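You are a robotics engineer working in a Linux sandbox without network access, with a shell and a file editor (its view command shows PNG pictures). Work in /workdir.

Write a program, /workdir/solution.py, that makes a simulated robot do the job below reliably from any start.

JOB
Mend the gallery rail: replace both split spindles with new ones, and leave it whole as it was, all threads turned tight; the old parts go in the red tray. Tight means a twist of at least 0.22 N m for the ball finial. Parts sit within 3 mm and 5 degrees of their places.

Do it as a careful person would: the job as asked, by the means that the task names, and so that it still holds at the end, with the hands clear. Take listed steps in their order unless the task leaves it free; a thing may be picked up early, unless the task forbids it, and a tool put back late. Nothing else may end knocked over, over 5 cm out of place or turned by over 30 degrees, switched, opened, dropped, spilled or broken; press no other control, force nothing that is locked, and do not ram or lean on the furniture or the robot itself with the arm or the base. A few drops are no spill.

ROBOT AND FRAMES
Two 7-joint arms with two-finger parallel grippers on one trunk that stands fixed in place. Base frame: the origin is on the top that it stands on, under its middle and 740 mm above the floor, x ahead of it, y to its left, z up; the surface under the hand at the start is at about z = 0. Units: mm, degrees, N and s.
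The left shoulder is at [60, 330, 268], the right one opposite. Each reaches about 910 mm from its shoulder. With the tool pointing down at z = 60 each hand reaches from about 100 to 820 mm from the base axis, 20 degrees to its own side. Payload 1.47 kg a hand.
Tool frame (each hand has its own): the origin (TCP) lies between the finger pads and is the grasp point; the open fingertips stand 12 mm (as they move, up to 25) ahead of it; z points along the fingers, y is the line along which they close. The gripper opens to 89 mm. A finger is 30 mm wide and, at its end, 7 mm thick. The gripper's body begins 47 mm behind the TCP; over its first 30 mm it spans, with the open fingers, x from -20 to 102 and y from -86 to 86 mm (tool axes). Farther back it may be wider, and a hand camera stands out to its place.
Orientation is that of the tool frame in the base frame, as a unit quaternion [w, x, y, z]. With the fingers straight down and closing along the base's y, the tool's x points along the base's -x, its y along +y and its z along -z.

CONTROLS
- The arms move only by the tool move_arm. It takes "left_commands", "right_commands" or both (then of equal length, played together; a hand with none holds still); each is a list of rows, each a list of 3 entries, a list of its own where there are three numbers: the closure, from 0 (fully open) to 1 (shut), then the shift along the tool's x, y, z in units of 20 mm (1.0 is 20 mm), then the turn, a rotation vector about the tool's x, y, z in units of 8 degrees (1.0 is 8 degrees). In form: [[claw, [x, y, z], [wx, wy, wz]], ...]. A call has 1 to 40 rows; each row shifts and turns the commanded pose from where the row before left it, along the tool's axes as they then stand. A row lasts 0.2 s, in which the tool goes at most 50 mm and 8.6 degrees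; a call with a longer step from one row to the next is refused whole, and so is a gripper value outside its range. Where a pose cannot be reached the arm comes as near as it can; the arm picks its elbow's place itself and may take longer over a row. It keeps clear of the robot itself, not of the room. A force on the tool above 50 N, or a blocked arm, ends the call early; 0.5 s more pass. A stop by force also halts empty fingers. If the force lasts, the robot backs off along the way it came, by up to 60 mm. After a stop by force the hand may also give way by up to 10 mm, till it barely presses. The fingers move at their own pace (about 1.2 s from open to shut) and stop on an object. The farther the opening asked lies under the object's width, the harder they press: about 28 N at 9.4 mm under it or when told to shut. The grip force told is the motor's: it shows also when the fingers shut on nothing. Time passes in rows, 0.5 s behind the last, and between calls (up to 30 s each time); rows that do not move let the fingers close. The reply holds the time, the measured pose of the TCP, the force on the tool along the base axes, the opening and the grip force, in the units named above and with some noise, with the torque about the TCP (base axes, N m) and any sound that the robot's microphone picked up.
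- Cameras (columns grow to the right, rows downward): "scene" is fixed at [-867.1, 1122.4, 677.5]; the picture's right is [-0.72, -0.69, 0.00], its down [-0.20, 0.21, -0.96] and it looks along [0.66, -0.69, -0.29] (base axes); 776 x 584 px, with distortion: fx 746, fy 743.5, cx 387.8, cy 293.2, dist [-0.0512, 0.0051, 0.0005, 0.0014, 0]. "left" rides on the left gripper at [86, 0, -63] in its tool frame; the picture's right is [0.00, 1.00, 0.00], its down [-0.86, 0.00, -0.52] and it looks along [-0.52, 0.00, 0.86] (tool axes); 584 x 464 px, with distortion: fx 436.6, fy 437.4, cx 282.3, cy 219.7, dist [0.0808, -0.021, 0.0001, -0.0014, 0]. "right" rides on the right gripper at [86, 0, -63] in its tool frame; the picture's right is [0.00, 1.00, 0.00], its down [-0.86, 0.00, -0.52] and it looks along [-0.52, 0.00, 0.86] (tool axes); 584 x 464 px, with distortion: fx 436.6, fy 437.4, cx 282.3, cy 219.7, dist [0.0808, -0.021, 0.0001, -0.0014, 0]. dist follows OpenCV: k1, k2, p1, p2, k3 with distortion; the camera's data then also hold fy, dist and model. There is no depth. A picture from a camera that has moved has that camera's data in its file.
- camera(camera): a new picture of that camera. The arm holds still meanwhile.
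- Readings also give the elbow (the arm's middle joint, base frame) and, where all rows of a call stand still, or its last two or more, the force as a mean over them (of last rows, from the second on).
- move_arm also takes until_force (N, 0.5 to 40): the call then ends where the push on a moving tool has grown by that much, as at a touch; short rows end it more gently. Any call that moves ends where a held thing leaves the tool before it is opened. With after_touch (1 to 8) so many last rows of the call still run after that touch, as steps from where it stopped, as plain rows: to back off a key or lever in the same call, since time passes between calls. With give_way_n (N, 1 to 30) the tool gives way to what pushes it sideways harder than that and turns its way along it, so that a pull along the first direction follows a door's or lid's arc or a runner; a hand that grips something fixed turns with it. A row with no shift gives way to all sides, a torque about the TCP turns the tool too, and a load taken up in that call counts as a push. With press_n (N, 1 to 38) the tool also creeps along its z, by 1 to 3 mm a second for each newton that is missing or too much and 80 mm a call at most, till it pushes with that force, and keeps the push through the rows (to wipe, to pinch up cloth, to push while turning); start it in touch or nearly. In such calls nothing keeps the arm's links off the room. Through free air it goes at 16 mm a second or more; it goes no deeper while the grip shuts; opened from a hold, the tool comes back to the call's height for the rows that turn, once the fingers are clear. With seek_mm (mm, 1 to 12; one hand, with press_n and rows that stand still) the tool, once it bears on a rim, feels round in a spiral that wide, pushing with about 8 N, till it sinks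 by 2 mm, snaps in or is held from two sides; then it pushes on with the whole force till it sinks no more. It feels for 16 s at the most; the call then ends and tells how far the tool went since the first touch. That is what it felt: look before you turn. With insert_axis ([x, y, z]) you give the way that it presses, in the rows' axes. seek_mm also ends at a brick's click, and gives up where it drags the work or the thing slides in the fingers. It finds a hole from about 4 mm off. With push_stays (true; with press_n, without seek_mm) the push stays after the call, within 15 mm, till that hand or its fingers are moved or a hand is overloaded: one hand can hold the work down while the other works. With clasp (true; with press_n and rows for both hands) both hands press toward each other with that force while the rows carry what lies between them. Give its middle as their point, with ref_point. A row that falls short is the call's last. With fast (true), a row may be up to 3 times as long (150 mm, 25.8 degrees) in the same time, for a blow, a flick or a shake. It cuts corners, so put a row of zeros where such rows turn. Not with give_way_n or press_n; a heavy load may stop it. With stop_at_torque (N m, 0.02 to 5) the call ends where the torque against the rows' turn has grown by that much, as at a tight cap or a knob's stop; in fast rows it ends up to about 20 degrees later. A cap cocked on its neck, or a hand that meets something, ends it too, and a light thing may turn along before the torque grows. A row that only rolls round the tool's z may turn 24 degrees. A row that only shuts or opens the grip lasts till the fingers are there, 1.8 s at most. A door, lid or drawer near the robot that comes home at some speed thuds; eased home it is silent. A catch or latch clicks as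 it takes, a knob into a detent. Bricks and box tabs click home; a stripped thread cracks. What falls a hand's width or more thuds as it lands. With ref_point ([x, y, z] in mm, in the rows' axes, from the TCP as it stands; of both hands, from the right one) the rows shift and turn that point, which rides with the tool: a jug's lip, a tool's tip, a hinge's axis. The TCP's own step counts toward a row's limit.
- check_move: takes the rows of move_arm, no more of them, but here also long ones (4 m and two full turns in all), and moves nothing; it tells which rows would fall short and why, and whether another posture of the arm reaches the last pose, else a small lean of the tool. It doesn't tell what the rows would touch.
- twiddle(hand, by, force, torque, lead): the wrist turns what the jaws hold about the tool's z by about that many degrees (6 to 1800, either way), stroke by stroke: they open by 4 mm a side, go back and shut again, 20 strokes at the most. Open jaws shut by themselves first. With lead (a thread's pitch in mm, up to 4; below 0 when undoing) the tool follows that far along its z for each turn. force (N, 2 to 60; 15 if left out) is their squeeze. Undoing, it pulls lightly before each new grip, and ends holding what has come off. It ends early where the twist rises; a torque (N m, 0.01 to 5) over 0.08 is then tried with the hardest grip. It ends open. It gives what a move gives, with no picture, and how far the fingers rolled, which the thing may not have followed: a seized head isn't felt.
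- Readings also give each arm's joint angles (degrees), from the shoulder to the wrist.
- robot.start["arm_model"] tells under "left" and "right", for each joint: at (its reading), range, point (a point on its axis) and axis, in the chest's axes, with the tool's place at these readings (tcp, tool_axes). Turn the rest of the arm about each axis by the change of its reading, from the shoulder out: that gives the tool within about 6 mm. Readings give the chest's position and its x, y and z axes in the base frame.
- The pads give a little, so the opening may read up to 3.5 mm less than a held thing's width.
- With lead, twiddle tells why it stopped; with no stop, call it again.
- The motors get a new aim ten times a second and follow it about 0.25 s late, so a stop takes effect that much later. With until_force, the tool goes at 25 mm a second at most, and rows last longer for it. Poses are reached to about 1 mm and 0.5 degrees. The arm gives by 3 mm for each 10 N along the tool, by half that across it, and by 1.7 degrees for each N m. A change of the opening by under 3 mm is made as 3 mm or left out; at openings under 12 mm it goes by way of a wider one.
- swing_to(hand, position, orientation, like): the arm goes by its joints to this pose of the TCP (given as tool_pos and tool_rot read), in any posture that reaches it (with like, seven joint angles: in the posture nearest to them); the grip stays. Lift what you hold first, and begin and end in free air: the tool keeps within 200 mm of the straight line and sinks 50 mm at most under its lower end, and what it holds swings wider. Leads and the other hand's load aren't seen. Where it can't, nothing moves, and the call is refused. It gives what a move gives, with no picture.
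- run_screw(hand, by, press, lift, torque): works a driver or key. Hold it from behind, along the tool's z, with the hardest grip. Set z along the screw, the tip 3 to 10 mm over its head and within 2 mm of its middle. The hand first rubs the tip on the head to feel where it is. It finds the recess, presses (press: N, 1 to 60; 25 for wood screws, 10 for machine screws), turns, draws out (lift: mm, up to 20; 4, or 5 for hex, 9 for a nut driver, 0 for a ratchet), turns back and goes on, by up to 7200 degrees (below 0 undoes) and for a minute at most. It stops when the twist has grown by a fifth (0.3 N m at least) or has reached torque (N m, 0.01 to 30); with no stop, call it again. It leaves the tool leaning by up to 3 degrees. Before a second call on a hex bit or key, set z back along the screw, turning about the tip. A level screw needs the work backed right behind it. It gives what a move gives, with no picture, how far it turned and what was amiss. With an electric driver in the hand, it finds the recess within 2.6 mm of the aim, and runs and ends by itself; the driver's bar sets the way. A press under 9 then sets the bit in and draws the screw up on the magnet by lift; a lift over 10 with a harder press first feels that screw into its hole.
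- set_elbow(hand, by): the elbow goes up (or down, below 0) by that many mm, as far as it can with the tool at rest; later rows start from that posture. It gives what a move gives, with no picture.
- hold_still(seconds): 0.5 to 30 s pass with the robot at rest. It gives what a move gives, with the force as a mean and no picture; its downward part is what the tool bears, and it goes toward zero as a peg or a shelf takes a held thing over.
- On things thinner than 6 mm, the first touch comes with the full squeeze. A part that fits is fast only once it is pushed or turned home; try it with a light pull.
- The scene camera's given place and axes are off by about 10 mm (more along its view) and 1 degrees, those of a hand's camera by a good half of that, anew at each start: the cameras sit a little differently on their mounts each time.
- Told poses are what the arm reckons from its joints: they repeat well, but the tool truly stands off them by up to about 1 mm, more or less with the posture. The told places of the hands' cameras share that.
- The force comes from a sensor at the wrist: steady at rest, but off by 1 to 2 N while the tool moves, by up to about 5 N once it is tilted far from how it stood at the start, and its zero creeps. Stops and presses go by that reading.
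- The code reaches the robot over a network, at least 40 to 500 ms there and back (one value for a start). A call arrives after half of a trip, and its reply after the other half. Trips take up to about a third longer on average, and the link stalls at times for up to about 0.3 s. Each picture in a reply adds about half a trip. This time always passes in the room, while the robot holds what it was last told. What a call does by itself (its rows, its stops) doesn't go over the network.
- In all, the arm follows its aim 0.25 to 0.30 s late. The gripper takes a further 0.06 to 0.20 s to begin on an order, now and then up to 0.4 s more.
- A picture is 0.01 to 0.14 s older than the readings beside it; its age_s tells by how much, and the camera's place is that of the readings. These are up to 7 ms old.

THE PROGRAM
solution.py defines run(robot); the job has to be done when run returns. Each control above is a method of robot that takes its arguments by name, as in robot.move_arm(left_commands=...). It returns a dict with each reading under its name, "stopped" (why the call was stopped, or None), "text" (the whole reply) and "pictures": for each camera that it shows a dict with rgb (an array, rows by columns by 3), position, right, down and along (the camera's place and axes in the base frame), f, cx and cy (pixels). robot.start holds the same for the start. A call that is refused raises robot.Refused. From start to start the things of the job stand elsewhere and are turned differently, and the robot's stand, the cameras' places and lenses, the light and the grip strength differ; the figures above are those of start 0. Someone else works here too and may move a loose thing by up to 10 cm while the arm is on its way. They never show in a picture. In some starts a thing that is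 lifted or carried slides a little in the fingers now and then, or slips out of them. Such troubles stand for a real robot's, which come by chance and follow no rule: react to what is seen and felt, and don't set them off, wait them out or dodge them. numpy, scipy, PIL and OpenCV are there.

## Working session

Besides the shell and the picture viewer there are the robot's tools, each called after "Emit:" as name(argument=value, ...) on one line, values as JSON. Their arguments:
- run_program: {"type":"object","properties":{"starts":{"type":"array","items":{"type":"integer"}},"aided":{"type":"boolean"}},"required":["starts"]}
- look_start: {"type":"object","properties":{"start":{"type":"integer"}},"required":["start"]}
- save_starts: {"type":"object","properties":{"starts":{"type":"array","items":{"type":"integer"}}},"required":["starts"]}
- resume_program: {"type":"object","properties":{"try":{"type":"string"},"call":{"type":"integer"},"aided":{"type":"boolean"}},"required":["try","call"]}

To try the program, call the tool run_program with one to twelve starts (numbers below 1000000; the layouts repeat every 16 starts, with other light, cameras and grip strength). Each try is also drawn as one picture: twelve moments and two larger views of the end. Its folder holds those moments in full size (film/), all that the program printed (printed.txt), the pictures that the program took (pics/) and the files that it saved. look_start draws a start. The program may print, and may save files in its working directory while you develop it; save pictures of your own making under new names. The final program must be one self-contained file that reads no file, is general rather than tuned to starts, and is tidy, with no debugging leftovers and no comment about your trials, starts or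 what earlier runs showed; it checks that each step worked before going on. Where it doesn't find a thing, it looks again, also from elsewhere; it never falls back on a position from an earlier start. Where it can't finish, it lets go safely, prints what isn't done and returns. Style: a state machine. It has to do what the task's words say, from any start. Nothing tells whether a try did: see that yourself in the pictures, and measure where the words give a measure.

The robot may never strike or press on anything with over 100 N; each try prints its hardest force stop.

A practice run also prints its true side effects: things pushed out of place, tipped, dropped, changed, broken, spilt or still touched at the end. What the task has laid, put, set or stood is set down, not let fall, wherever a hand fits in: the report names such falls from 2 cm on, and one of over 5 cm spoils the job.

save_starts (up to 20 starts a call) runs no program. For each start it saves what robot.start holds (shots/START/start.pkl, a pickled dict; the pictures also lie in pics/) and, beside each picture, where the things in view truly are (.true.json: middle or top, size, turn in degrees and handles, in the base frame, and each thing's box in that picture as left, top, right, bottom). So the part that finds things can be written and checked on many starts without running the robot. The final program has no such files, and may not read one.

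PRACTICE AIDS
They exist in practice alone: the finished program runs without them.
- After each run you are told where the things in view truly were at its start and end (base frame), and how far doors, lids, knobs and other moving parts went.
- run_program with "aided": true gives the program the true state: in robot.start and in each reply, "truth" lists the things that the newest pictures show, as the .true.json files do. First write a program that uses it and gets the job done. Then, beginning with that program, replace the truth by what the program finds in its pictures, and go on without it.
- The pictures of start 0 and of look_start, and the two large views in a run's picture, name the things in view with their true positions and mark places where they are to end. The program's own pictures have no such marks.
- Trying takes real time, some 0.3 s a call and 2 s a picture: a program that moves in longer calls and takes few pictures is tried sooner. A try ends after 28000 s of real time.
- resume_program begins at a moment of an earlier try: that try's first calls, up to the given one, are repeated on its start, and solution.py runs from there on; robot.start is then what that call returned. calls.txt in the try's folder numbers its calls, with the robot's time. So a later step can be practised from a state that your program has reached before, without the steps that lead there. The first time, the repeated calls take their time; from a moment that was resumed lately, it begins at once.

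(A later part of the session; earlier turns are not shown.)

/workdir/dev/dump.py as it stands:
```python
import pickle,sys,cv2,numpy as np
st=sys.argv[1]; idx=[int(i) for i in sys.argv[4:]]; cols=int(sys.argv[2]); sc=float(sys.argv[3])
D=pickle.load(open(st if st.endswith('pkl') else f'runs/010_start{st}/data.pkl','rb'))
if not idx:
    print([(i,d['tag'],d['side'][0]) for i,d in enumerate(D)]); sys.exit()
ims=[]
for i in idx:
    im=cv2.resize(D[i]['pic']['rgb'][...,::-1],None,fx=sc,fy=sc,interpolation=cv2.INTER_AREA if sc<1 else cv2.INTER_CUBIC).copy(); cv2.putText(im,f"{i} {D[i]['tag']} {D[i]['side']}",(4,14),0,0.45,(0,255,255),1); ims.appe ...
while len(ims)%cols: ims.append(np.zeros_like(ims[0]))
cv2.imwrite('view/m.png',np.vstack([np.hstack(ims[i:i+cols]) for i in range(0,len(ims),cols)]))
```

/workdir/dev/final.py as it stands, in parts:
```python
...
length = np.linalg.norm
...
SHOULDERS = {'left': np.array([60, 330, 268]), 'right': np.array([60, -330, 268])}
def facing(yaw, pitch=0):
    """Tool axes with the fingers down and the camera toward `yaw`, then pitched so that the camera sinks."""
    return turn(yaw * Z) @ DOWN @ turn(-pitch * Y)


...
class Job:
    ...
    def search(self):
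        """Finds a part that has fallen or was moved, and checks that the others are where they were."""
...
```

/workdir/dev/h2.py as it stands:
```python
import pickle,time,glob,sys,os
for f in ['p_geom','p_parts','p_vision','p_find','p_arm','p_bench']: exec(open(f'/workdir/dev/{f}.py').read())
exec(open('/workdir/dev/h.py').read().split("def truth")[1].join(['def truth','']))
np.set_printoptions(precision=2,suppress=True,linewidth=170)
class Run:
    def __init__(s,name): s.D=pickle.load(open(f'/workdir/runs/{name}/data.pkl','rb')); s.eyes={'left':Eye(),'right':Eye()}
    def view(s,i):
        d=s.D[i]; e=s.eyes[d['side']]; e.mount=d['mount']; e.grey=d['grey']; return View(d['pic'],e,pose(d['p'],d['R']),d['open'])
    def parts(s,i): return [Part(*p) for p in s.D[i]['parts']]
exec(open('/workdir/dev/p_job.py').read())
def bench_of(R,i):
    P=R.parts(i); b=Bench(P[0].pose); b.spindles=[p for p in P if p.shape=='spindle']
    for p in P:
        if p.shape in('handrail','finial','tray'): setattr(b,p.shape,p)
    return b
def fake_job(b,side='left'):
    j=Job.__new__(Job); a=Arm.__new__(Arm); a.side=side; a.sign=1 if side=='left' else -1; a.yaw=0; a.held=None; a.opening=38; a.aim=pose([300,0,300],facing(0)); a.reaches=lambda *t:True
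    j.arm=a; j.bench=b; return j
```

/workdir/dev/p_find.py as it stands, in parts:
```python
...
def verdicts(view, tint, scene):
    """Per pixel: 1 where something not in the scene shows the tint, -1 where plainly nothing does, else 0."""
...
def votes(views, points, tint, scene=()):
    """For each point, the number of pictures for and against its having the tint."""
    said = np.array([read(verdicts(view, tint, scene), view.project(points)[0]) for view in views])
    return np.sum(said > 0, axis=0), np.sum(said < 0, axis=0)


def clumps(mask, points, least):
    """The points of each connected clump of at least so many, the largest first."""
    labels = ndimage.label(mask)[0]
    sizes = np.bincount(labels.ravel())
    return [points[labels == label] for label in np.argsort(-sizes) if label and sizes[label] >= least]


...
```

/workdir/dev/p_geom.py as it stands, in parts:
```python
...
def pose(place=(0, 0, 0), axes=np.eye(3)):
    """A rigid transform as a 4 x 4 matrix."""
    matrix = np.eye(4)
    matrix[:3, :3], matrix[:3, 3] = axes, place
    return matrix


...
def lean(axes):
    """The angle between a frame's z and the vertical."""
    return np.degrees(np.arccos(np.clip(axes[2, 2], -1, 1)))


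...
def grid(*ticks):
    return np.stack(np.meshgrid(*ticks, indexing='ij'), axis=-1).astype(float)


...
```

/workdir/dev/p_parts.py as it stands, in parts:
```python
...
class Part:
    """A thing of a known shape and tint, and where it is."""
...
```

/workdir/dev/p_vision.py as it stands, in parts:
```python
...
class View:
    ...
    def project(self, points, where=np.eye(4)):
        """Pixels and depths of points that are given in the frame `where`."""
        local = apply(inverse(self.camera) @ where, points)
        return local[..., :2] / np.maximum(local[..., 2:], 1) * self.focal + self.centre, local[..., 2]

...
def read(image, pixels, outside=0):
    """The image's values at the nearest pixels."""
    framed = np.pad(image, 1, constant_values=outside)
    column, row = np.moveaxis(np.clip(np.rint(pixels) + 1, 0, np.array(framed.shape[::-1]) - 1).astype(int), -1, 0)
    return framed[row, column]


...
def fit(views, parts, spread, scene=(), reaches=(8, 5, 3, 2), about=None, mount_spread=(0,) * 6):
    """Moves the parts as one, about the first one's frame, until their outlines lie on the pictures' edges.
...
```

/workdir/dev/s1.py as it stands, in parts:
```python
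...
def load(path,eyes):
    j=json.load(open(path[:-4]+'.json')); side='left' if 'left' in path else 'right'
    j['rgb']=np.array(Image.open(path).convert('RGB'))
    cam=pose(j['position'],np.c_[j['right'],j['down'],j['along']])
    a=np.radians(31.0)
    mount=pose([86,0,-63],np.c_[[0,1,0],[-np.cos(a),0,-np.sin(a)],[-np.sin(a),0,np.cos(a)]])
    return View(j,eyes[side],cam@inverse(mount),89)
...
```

```bash
cd /workdir && cat > dev/g12.py <<'E'
exec(open('/workdir/dev/h2.py').read())
R=Run('027_start100'); vs=[R.view(i) for i in (43,44,45)]
b=bench_of(R,10+8); P=R.parts(43); print([(p.shape,p.tint) for p in P])
scene=P; near=np.array([198,62,96.])
ticks=np.arange(-230,230,4); space=grid(near[0]+ticks,near[1]+ticks,np.arange(1,190,4))
yes,no=votes(vs,space,'dark',scene)
for c in clumps((yes>=2)&(no==0),space,6000/64)[:4]: print(len(c),c.mean(0),c.min(0),c.max(0))
seat=P[0].pose@pose(112*Z); h=Part('handrail','dark',seat)
print(fit(vs,[h],(8,8,8,12,0,12),scene,(14,10,7,5,3,2,2)),h.middle,lean(h.pose))
ims=[]
for v in vs:
    ver=verdicts(v,'dark',scene); im=np.clip(v.rgb[...,::-1],0,255).astype(np.uint8); o=im.copy(); o[ver>0]=(0,255,0); o[ver==0]//=3; ims.append(np.vstack([im,o]))
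cv2.imwrite('/workdir/view/m.png',cv2.resize(np.hstack(ims),None,fx=.7,fy=.7))
E
python dev/g12.py
```

```text
[('base', 'pale'), ('fence', 'grey'), ('post', 'pale'), ('finial', 'new'), ('spindle', 'new'), ('spindle', 'new'), ('spindle', 'split'), ('spindle', 'new'), ('spindle', 'split'), ('spindle', 'new'), ('spindle', 'new'), ('spindle', 'new'), ('tray', 'red')]
33929 [192.08  60.12  78.88] [ 140. -168.    1.] [240. 288. 177.]
0.9712230215827338 [205.9   73.66 121.6 ] 0.06155759035720283
```

View /workdir/view/m.png

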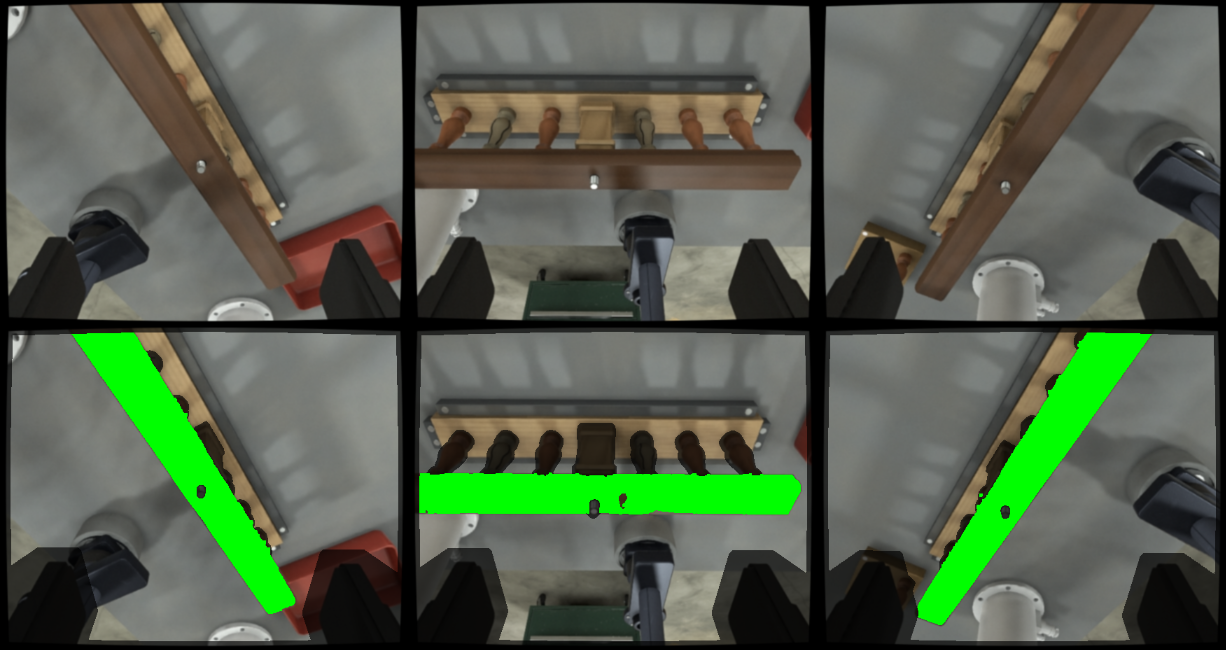

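```bash
cd /workdir && awk -F'[][]' '$2>=1660 && $2<=1700' runs/027_start100/log.txt | grep -v "rail 0" | cut -c1-190 | head -30;  awk -F'[][]' '$2>=1983 && $2<=2050' runs/027_start100/log.txt | grep -v "rail 0" | cut -c1-170 | uniq | head -50
```

```text
[1661]    move l [266.2 354.4 230.6] yaw 60 pitch -3 F [-0.3 -0.8  0.5] o 88.8 q4,7 160.0 53.0  
[1661]    look 231
[1664]    move l [343.7 296.4 211.8] yaw 0 pitch 9 F [-0.6 -1.2  0.2] o 88.8 q4,7 145.0 7.0  
[1664]    look 232
[1668]    move l [267.6 238.4 230.5] yaw -60 pitch -3 F [ 0.2 -0.3  0.2] o 88.8 q4,7 159.0 -33.0  
[1668]    look 233
[1668]  found [234. 296.  16.] ['spindle/new mid=[240.5 294.9  11.5] lean=92.1 ERR=[-0.5  0.9  0.5] t92']
[1668] STATE CHOOSE ('spindle', 'new') State.SEAT_SPINDLE
[1675]    move l [335.8 152.3 252.8] yaw 15 pitch 17 F [-0.9 -1.1  0.4] o 88.8 q4,7 130.0 35.0  
[1675]    look 234
[1678]    move l [335.9   1.4 252.8] yaw -15 pitch 17 F [-1.  -1.1  0.5] o 88.8 q4,7 108.0 29.0  
[1679]    move l [338.1   2.2 254.3] yaw -14 pitch 17 F [-0.9 -1.4  0.7] o 88.8 q4,7 107.0 30.0  
[1679]    look 235
[1679] STATE GRASP ('spindle', 'new') State.SEAT_SPINDLE
[1679] STATE MAKE_ROOM ('spindle', 'new') State.SEAT_SPINDLE
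[1684]    move l [338.1   2.4 254. ] yaw -14 pitch 17 F [-1.  -1.   0.3] o 0.0 q4,7 107.0 30.0  
[1686]    move l [332.9  37.2 228.3] yaw -4 pitch 14 F [-0.2 -1.3  0. ] o 0.0 q4,7 120.0 34.0  
[1688]    move l [303.3 257.8  66.6] yaw 60 pitch 0 F [-1.1 -0.7 -0.4] o 0.0 q4,7 171.0 68.0  
[1694]    move l [303.8 257.9  27.1] yaw 60 pitch 0 F [-0.8 -0.4  0.1] o 0.0 q4,7 172.0 69.0 {'until_force': 3} 
[1698]    move l [274.4 275.2  26.4] yaw 60 pitch 0 F [-0.9 -0.7 -0.1] o 0.0 q4,7 178.0 66.0 {'until_force': 12} 
[1698]    TRUE turned[219, 304, 11] y53 t92
[1699]    move l [273.8 275.3  76.7] yaw 60 pitch -0 F [-0.7 -0.6 -0.1] o 0.0 q4,7 177.0 66.0  
[1699] TROUBLE Dropped('the spindle had to be raked into the open')
[1699] STATE SEARCH ('spindle', 'new') State.SEAT_SPINDLE
[1983]    move l [219.2 268.2 231.4] yaw -60 pitch -3 F [-0.6  0.  -0.3] o 88.8 q4,7 164.0 -31.0  
[1983]    look 278
[1983]  found [186. 326.  16.] ['spindle/new mid=[195.3 320.2  11.3] lean=92.2 ERR=[-0.7  1.2  0.3] t92']
[1983] STATE CHOOSE ('spindle', 'new') State.SEAT_SPINDLE
[1991]    move l [335.6 152.5 253.9] yaw 15 pitch 17 F [-1.1 -0.4  0.2] o 88.8 q4,7 130.0 35.0  
[1991]    look 279
[1994]    move l [336.6   1.  254.6] yaw -15 pitch 17 F [-1.2 -0.8  0.5] o 88.8 q4,7 107.0 29.0  
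[1994]    look 280
[1994] STATE GRASP ('spindle', 'new') State.SEAT_SPINDLE
[1998]    move l [336.5   1.5 254.6] yaw -15 pitch 17 F [-0.6 -0.5  0.4] o 37.9 q4,7 108.0 29.0  
[2001]    move l [220.4 330.6 234.4] yaw 0 pitch -11 F [-0.7  0.3 -0.3] o 37.9 q4,7 168.0 10.0  
[2001]    look 281
[2003]    move l [220.3 330.7 283.9] yaw 0 pitch -11 F [-0.9  0.2 -0.6] o 37.9 q4,7 159.0 10.0  
[2008]    move l [223.5 320.8 283.6] yaw 138 pitch -32 F [-1.5 -1.5  0.6] o 37.9 q4,7 136.0 109.0  
[2010]    move l [222.9 320.7  81. ] yaw 138 pitch -32 F [-1.8 -1.8  0.4] o 37.9 q4,7 157.0 116.0  
[2010]    look 282
[2010]  measure True spindle/new mid=[194.8 319.9  10.5] lean=91.6 ERR=[-1.2  0.9 -0.5] t92 cover 1.00
[2010] TROUBLE Trouble('there is no room for the fingers at the spindle')
[2010] STATE BACK_OFF ('spindle', 'new') State.SEAT_SPINDLE
[2012]    move l [223.3 320.8  81.2] yaw 138 pitch -32 F [-1.2 -1.9  0.6] o 37.9 q4,7 157.0 116.0  
[2014]    move l [223.1 321.3 142. ] yaw 138 pitch -32 F [-1.4 -1.9  0.5] o 37.9 q4,7 153.0 114.0  
[2017]    move l [222.8 322.  400.2] yaw 138 pitch -32 F [-1.4 -1.5  0.9] o 37.9 q4,7 116.0 106.0  
[2020]    swin l [300.6 430.1 399.7] yaw 0 pitch -0 F [-0.8 -0.3  0.1] o 37.9 q4,7 122.0 -6.0  
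[2020] STATE CHOOSE ('spindle', 'new') State.SEAT_SPINDLE
[2024]    move l [335.2 150.7 255.3] yaw 15 pitch 17 F [-0.8 -0.5  0.6] o 37.9 q4,7 130.0 35.0  
[2025]    move l [337.2 152.8 253.7] yaw 15 pitch 17 F [-0.7 -0.9  0.3] o 37.9 q4,7 129.0 35.0  
[2025]    look 283
[2027]    move l [337.2   1.3 254.1] yaw -15 pitch 17 F [-0.9 -1.1  0.8] o 37.9 q4,7 107.0 29.0  
[2027]    look 284
[2027] STATE GRASP ('spindle', 'new') State.SEAT_SPINDLE
[2027] STATE MAKE_ROOM ('spindle', 'new') State.SEAT_SPINDLE
[2031]    move l [337.1   1.8 254.1] yaw -15 pitch 17 F [-0.7 -0.9  0.5] o 0.0 q4,7 108.0 29.0  
[2034]    move l [225.  284.4 161.7] yaw 30 pitch 20 F [-0.2  0.5 -0.1] o 0.0 q4,7 173.0 6.0  
[2036]    move l [224.5 284.7  85. ] yaw 30 pitch 20 F [-0.7  0.7 -0.1] o 0.0 q4,7 180.0 -4.0  
[2041]    move l [225.  284.6  46.3] yaw 30 pitch 20 F [-0.7  0.4 -0.5] o 0.0 q4,7 181.0 -14.0 {'until_force': 3} 
[2046]    move l [204.3 318.9  45.7] yaw 30 pitch 20 F [-0.6  0.4 -0.4] o 0.0 q4,7 180.0 -18.0 {'until_force': 12} 
[2048]    move l [204.  319.4  95.6] yaw 30 pitch 20 F [-0.7  0.6 -0.6] o 0.0 q4,7 178.0 -10.0  
[2048] TROUBLE Dropped('the spindle had to be raked into the open')
[2048] STATE SEARCH ('spindle', 'new') State.SEAT_SPINDLE
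[2049]    move l [204.1 319.3  95.4] yaw 30 pitch 20 F [-0.4  0.4 -0.7] o 22.8 q4,7 178.0 -10.0  
```

```bash
cd /workdir && python dev/dump.py runs/027_start100/data.pkl 3 0.7 231 232 233 276 277 282
```

```text
(no output)
```

View /workdir/view/m.png

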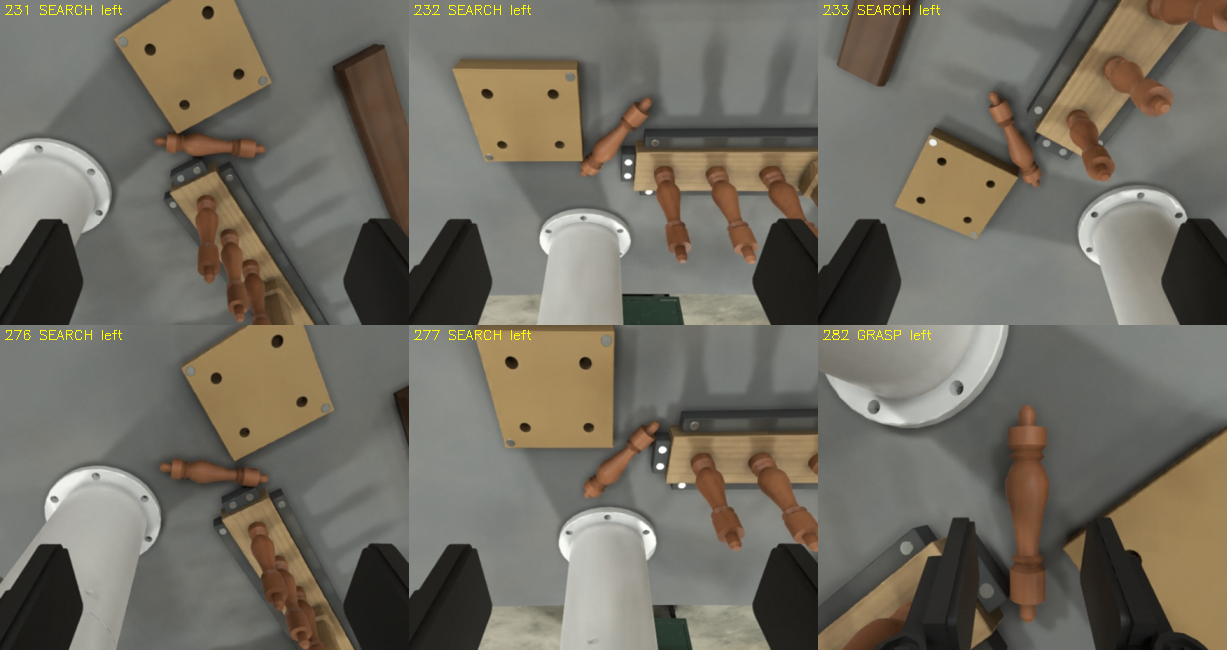

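```bash
cd /workdir && cat > dev/g13.py <<'E'
exec(open('/workdir/dev/h2.py').read())
R=Run('027_start100'); ims=[]
for i,z in ((232,14),(277,14),(231,14),(276,14),(282,14)):
    v=R.view(i); base=R.parts(i)[0].pose
    g=grid(np.arange(60,-60,-.5),np.arange(240,150,-.5),[z])[:,:,0]
    px=v.project(g,base)[0].astype(np.float32); im=cv2.remap(np.clip(v.rgb[...,::-1]*1.6,0,255).astype(np.uint8),px,None,cv2.INTER_LINEAR); im=cv2.resize(im,None,fx=1.5,fy=1.5)
    for x in (45,29,-29,-45): cv2.line(im,(0,int((60-x)*3)),(20,int((60-x)*3)),(0,255,255),1); cv2.line(im,(250,int((60-x)*3)),(270,int((60-x)*3)),(0,255,255),1)
    for y in (212,195,185): cv2.line(im,(int((240-y)*3),0),(int((240-y)*3),30),(0,255,255),1); cv2.line(im,(int((240-y)*3),330),(int((240-y)*3),360),(0,255,255),1)
    ims.append(im)
cv2.imwrite('/workdir/view/m.png',np.hstack(ims))
E
python dev/g13.py
```

```text
(no output)
```

View /workdir/view/m.png

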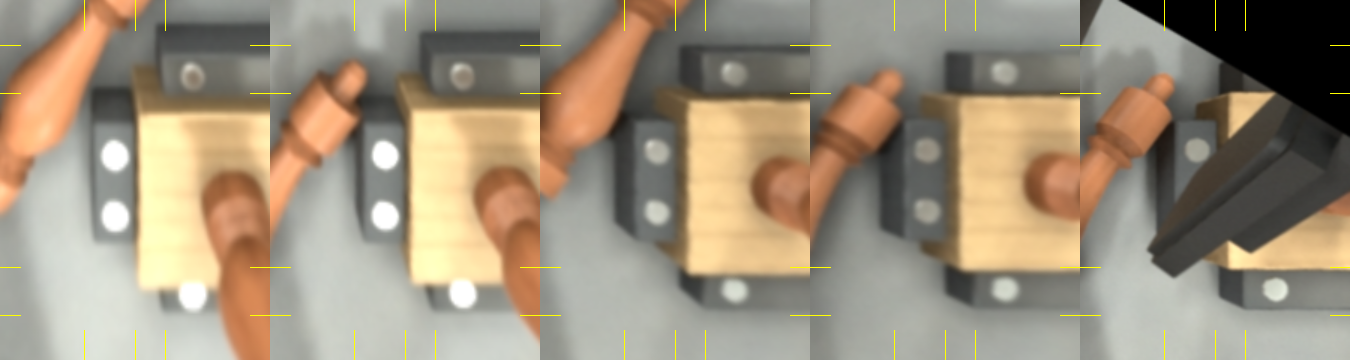

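```bash
cd /workdir && awk -F'[][]' '$2>=3920 && $2<=4010' runs/027_start97/log.txt | grep -v "rail 0\|look" | cut -c1-180 | head -64; python - <<'E'
import re,glob,numpy as np
exec(open('/workdir/dev/final.py').read())
rows=[]
for f in glob.glob('/workdir/runs/02[67]*/log.txt'):
    for l in open(f):
        m=re.search(r'move (l|r) \[\s*([-\d.]+)\s+([-\d.]+)\s+([-\d.]+)\s*\] yaw (-?\d+) pitch (-?\d+).*q4,7 (-?[\d.]+)',l)
        if m:
            p=np.array(m.group(2,3,4),float); R=facing(float(m[5]),float(m[6])); w=p-270*R[:,2]
            rows.append((length(w-SHOULDERS['left' if m[1]=='l' else 'right']),float(m[7])))
rows=np.array(rows)
for a in range(560,800,20):
    q=rows[(rows[:,0]>=a)&(rows[:,0]<a+20),1]
    if len(q): print(a,len(q),q.min(),np.median(q))
E
```

```text
[3920]    move r [ 328.  -404.8  231.7] yaw -60 pitch -3 F [-1.2 -0.6 -1.3] o 88.9 q4,7 152.0 47.0  
[3920]  found [ 294. -346.   16.] ['spindle/split mid=[ 292.1 -353.    16.5] lean=92.9 ERR=[ 1.1 -0.   1.5] t92']
[3920] STATE CHOOSE ('spindle', 'split') State.DISCARD
[3925]    move r [ 328.2 -404.4  272.5] yaw -60 pitch -3 F [-1.2 -0.4 -1.1] o 88.9 q4,7 146.0 47.0  
[3928]    move r [336.8 -52.4 273.4] yaw -2 pitch 13 F [-1.1 -0.4 -1.1] o 88.9 q4,7 118.0 37.0  
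[3929]    move r [339.5  51.1 254. ] yaw 15 pitch 17 F [-1.1 -0.4 -1. ] o 88.9 q4,7 98.0 36.0  
[3931]    move r [339.2  50.2 284.6] yaw 15 pitch 17 F [-0.9 -0.4 -1.2] o 88.9 q4,7 94.0 37.0  
[3933]    move r [ 367.7 -108.9  283.8] yaw -15 pitch 17 F [-1.  -0.4 -1.6] o 88.9 q4,7 117.0 38.0  
[3934]    move r [ 368.  -108.4  281.2] yaw -15 pitch 17 F [-1.2 -0.2 -1.3] o 88.9 q4,7 117.0 38.0  
[3934] STATE GRASP ('spindle', 'split') State.DISCARD
[3937]    move r [ 368.  -108.4  281.2] yaw -15 pitch 17 F [-1.5 -0.7 -1.2] o 38.5 q4,7 117.0 38.0  
[3938]    move r [ 367.7 -108.4  283.4] yaw -15 pitch 17 F [-1.8 -0.6 -1.2] o 38.5 q4,7 117.0 38.0  
[3940]    move r [321.5 -54.6 284. ] yaw -11 pitch 8 F [-0.9 -0.4 -0.9] o 38.5 q4,7 122.0 46.0  
[3942]    move r [200.5  85.  230. ] yaw 0 pitch -16 F [-1.  -0.9 -1.1] o 38.5 q4,7 128.0 75.0  
[3944]    move r [258.2  85.1 166.5] yaw 0 pitch 55 F [-1.2 -0.6 -1.4] o 38.5 q4,7 96.0 50.0  
[3946]    move r [257.   85.2 136. ] yaw 0 pitch 55 F [-1.1 -0.5 -1.3] o 38.5 q4,7 97.0 49.0  
[3946]  measure True spindle/split mid=[205.6  84.6  66.4] lean=0.0 ERR=[ 0.6 -0.4 -0.6] t0 cover 0.82
[3947]    move r [257.1  85.2 136.4] yaw 0 pitch 55 F [-1.1 -0.4 -1.3] o 38.5 q4,7 97.0 49.0  
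[3949]    move r [244.8  85.  128.1] yaw 0 pitch 55 F [-0.6 -0.1 -1.1] o 38.5 q4,7 100.0 48.0 {'until_force': 8} 
[3952]    move r [207.5  84.8 101. ] yaw 0 pitch 55 F [-1.  -0.5 -1.1] o 38.5 q4,7 107.0 47.0 {'until_force': 8} 
[3954]    move r [207.7  84.9 101. ] yaw 0 pitch 55 F [-1.2 -0.3 -1. ] o 18.5 q4,7 107.0 47.0  
[3954]  gauge 0.67 [73.5  0.3 52.9] angle 55.0
[3954] STATE LIFT ('spindle', 'split') State.DISCARD
[3956]    move r [207.6  85.3 126.9] yaw 0 pitch 55 F [-1.  -0.5 -1.7] o 18.5 q4,7 107.0 48.0 {'until_force': 15} 
[3956]    TRUE split [205, 85, 93] y-90 t0
[3960]    move r [282.3  84.7 134.8] yaw 0 pitch 55 F [-0.9 -0.1 -1.2] o 18.5 q4,7 92.0 48.0 {'until_force': 8} 
[3960]    TRUE split [279, 85, 101] y-90 t0
[3960] STATE DISCARD ('spindle', 'split') State.DISCARD
[3961]    move r [282.   84.4 170.4] yaw 0 pitch 55 F [-0.7 -0.4 -1.3] o 18.5 q4,7 91.0 50.0  
[3961]    TRUE split [279, 84, 136] y-90 t0
[3968]    move r [ 307.7 -324.1  170.2] yaw 180 pitch -23 F [-1.  -0.2 -1.5] o 18.5 q4,7 145.0 -174.0  
[3968]    TRUE split [275, -323, 160] y90 t78
[3969]    move r [ 308.4 -324.3  142.5] yaw -180 pitch -23 F [-1.  -0.2 -1.4] o 18.5 q4,7 148.0 -175.0  
[3969]    TRUE split [275, -324, 132] y90 t78
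[3969]  gauge 0.70 [72.   0.9 54.1] angle 55.3
[3969]  hold [72.1  0.7 55. ] angle 55.3 spindle/split mid=[ 276.  -324.6  131.2] lean=77.9 ERR=[ 1.  -0.6 -0.8] t78
[3971]    move r [ 308.3 -323.8  104.6] yaw -179 pitch -22 F [-1.1 -0.3 -1.1] o 18.5 q4,7 151.0 -176.0  
[3971]    TRUE split [275, -324, 95] y90 t78
[3974]    move r [ 309.2 -323.    51.6] yaw -179 pitch -23 F [-0.6 -0.4 -0.7] o 18.5 q4,7 153.0 -175.0 {'until_force': 8} stopped in row 12 (right hand): the force on the tool chan
[3974]    TRUE split [276, -323, 42] y90 t78 split [292, -355, 16] y152 t87
[3974] TROUBLE Trouble('the right hand has met something')
[3974] STATE BACK_OFF ('spindle', 'split') State.DISCARD
[3977]    move r [ 308.8 -323.9   96.6] yaw -179 pitch -23 F [-1.1 -0.3 -1.3] o 18.5 q4,7 151.0 -169.0 {'until_force': 4.5} 
[3977]    TRUE split [276, -324, 87] y90 t78 split [291, -355, 15] y156 t92
[3977] STATE PARK ('spindle', 'split') State.DISCARD
[3979]    move r [ 308.8 -324.4  233.4] yaw -179 pitch -23 F [-1.1  0.  -1.5] o 18.5 q4,7 137.0 -164.0  
[3979]    TRUE split [276, -324, 223] y90 t78
[3983]    move r [381.3 160.1 234. ] yaw 113 pitch -28 F [-1.3 -0.6 -1.3] o 18.5 q4,7 104.0 -84.0  
[3983]    TRUE split [368, 192, 227] y23 t83
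[3986]    move r [405.3 321.6  57.9] yaw 91 pitch -30 F [-1.1 -0.5 -1.8] o 18.5 q4,7 79.0 -65.0  
[3986]    TRUE split [405, 356, 52] y0 t85
[3986]    TRUE turned[205, 140, 67] y-90 t0 turned[242, 303, 65] y-90 t0 turned[205, 30, 67] y-90 t0 turned[242, 247, 65] y-90 t0 turned[205, -135, 67] y-90 t0 turned[205, -190, 67
[3986]  gauge 0.77 [72.5  1.4 53.6] angle 55.6
[3986]  hold [72.1  0.7 55. ] angle 55.3 spindle/split mid=[404.7 355.1  50.8] lean=85.2 ERR=[ 0.7 -0.9 -1.2] t85
[3987]    move r [406.3 320.6  39.3] yaw 91 pitch -30 F [-1.2 -0.4 -1.6] o 18.5 q4,7 79.0 -66.0 {'until_force': 8} 
[3987]    TRUE split [406, 355, 33] y0 t85
[3990]    move r [406.3 321.2  29.4] yaw 91 pitch -30 F [-1.5 -0.6 -1. ] o 18.5 q4,7 78.0 -66.0 {'until_force': 3} stopped in row 8 (right hand): the force on the tool changed by a
[3990]    TRUE split [406, 356, 24] y0 t85
[3991]    move r [406.3 321.2  29.3] yaw 91 pitch -30 F [-1.3 -0.4 -1.1] o 38.7 q4,7 78.0 -66.0  
[3991]    TRUE split [398, 350, 11] y0 t92
[3992]    move r [404.9 320.5  78.4] yaw 91 pitch -30 F [-1.2 -0.5 -1.6] o 38.7 q4,7 80.0 -63.0  
[3992]  measure True spindle/split mid=[400.2 350.6  14. ] lean=90.9 ERR=[2.2 0.6 3. ] t92 cover 0.95
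[3992] STATE CHOOSE ('spindle', 'split') State.DISCARD
[3997]    move r [339.1  51.3 254.3] yaw 15 pitch 17 F [-1.1 -0.4 -1.3] o 38.7 q4,7 98.0 23.0  
560 352 96.0 104.0
580 306 86.0 96.0
600 401 84.0 91.0
620 124 78.0 85.0
640 160 71.0 75.0
660 146 60.0 71.0
680 154 49.0 57.0
700 9 21.0 38.0
720 31 18.0 23.0
```

```bash
cd /workdir && python - <<'E'
import json,glob
for f in glob.glob('shots/0/pics/*true.json'):
    j=json.load(open(f)); j=j if isinstance(j,list) else j.get('things',j)
    for t in j:
        if 'tray' in t['name']: print({k:v for k,v in t.items() if k!='box'})
E
cat > dev/g13.py <<'E'
exec(open('/workdir/dev/h2.py').read())
R=Run('027_start102'); ims=[]
idx=[i for i,d in enumerate(R.D) if d['tag']=='DISCARD']; print(idx)
for i,z in ((idx[1],4),(idx[1],40),(idx[-1],4),(idx[-1],40)):
    v=R.view(i)
    g=grid(np.arange(110,-110,-.5),np.arange(80,-80,-.5),[z])[:,:,0]+[275,-245,0]
    px=v.project(g)[0].astype(np.float32); im=cv2.remap(np.clip(v.rgb[...,::-1]*1.6,0,255).astype(np.uint8),px,None,cv2.INTER_LINEAR)
    for x in (95,90,85,-85,-90,-95): cv2.line(im,(150,int((110-x)*2)),(170,int((110-x)*2)),(0,255,255),1)
    for y in (65,60,55,-55,-60,-65): cv2.line(im,(int((80-y)*2),210),(int((80-y)*2),230),(0,255,255),1)
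    ims.append(im)
cv2.imwrite('/workdir/view/m.png',np.hstack(ims))
E
python dev/g13.py
```

```text
{'name': 'red tray', 'centre': [275.0, -345.0, 20.0], 'size': [130.0, 190.0, 40.0], 'yaw': -90.0, 'tilt': 0, 'foot_top_z': [0.0, 40.0]}
{'name': 'red tray', 'centre': [275.0, -345.0, 20.0], 'size': [130.0, 190.0, 40.0], 'yaw': -90.0, 'tilt': 0, 'foot_top_z': [0.0, 40.0]}
{'name': 'red tray', 'centre': [275.0, -345.0, 20.0], 'size': [130.0, 190.0, 40.0], 'yaw': -90.0, 'tilt': 0, 'foot_top_z': [0.0, 40.0]}
[53, 54, 60, 61]
```

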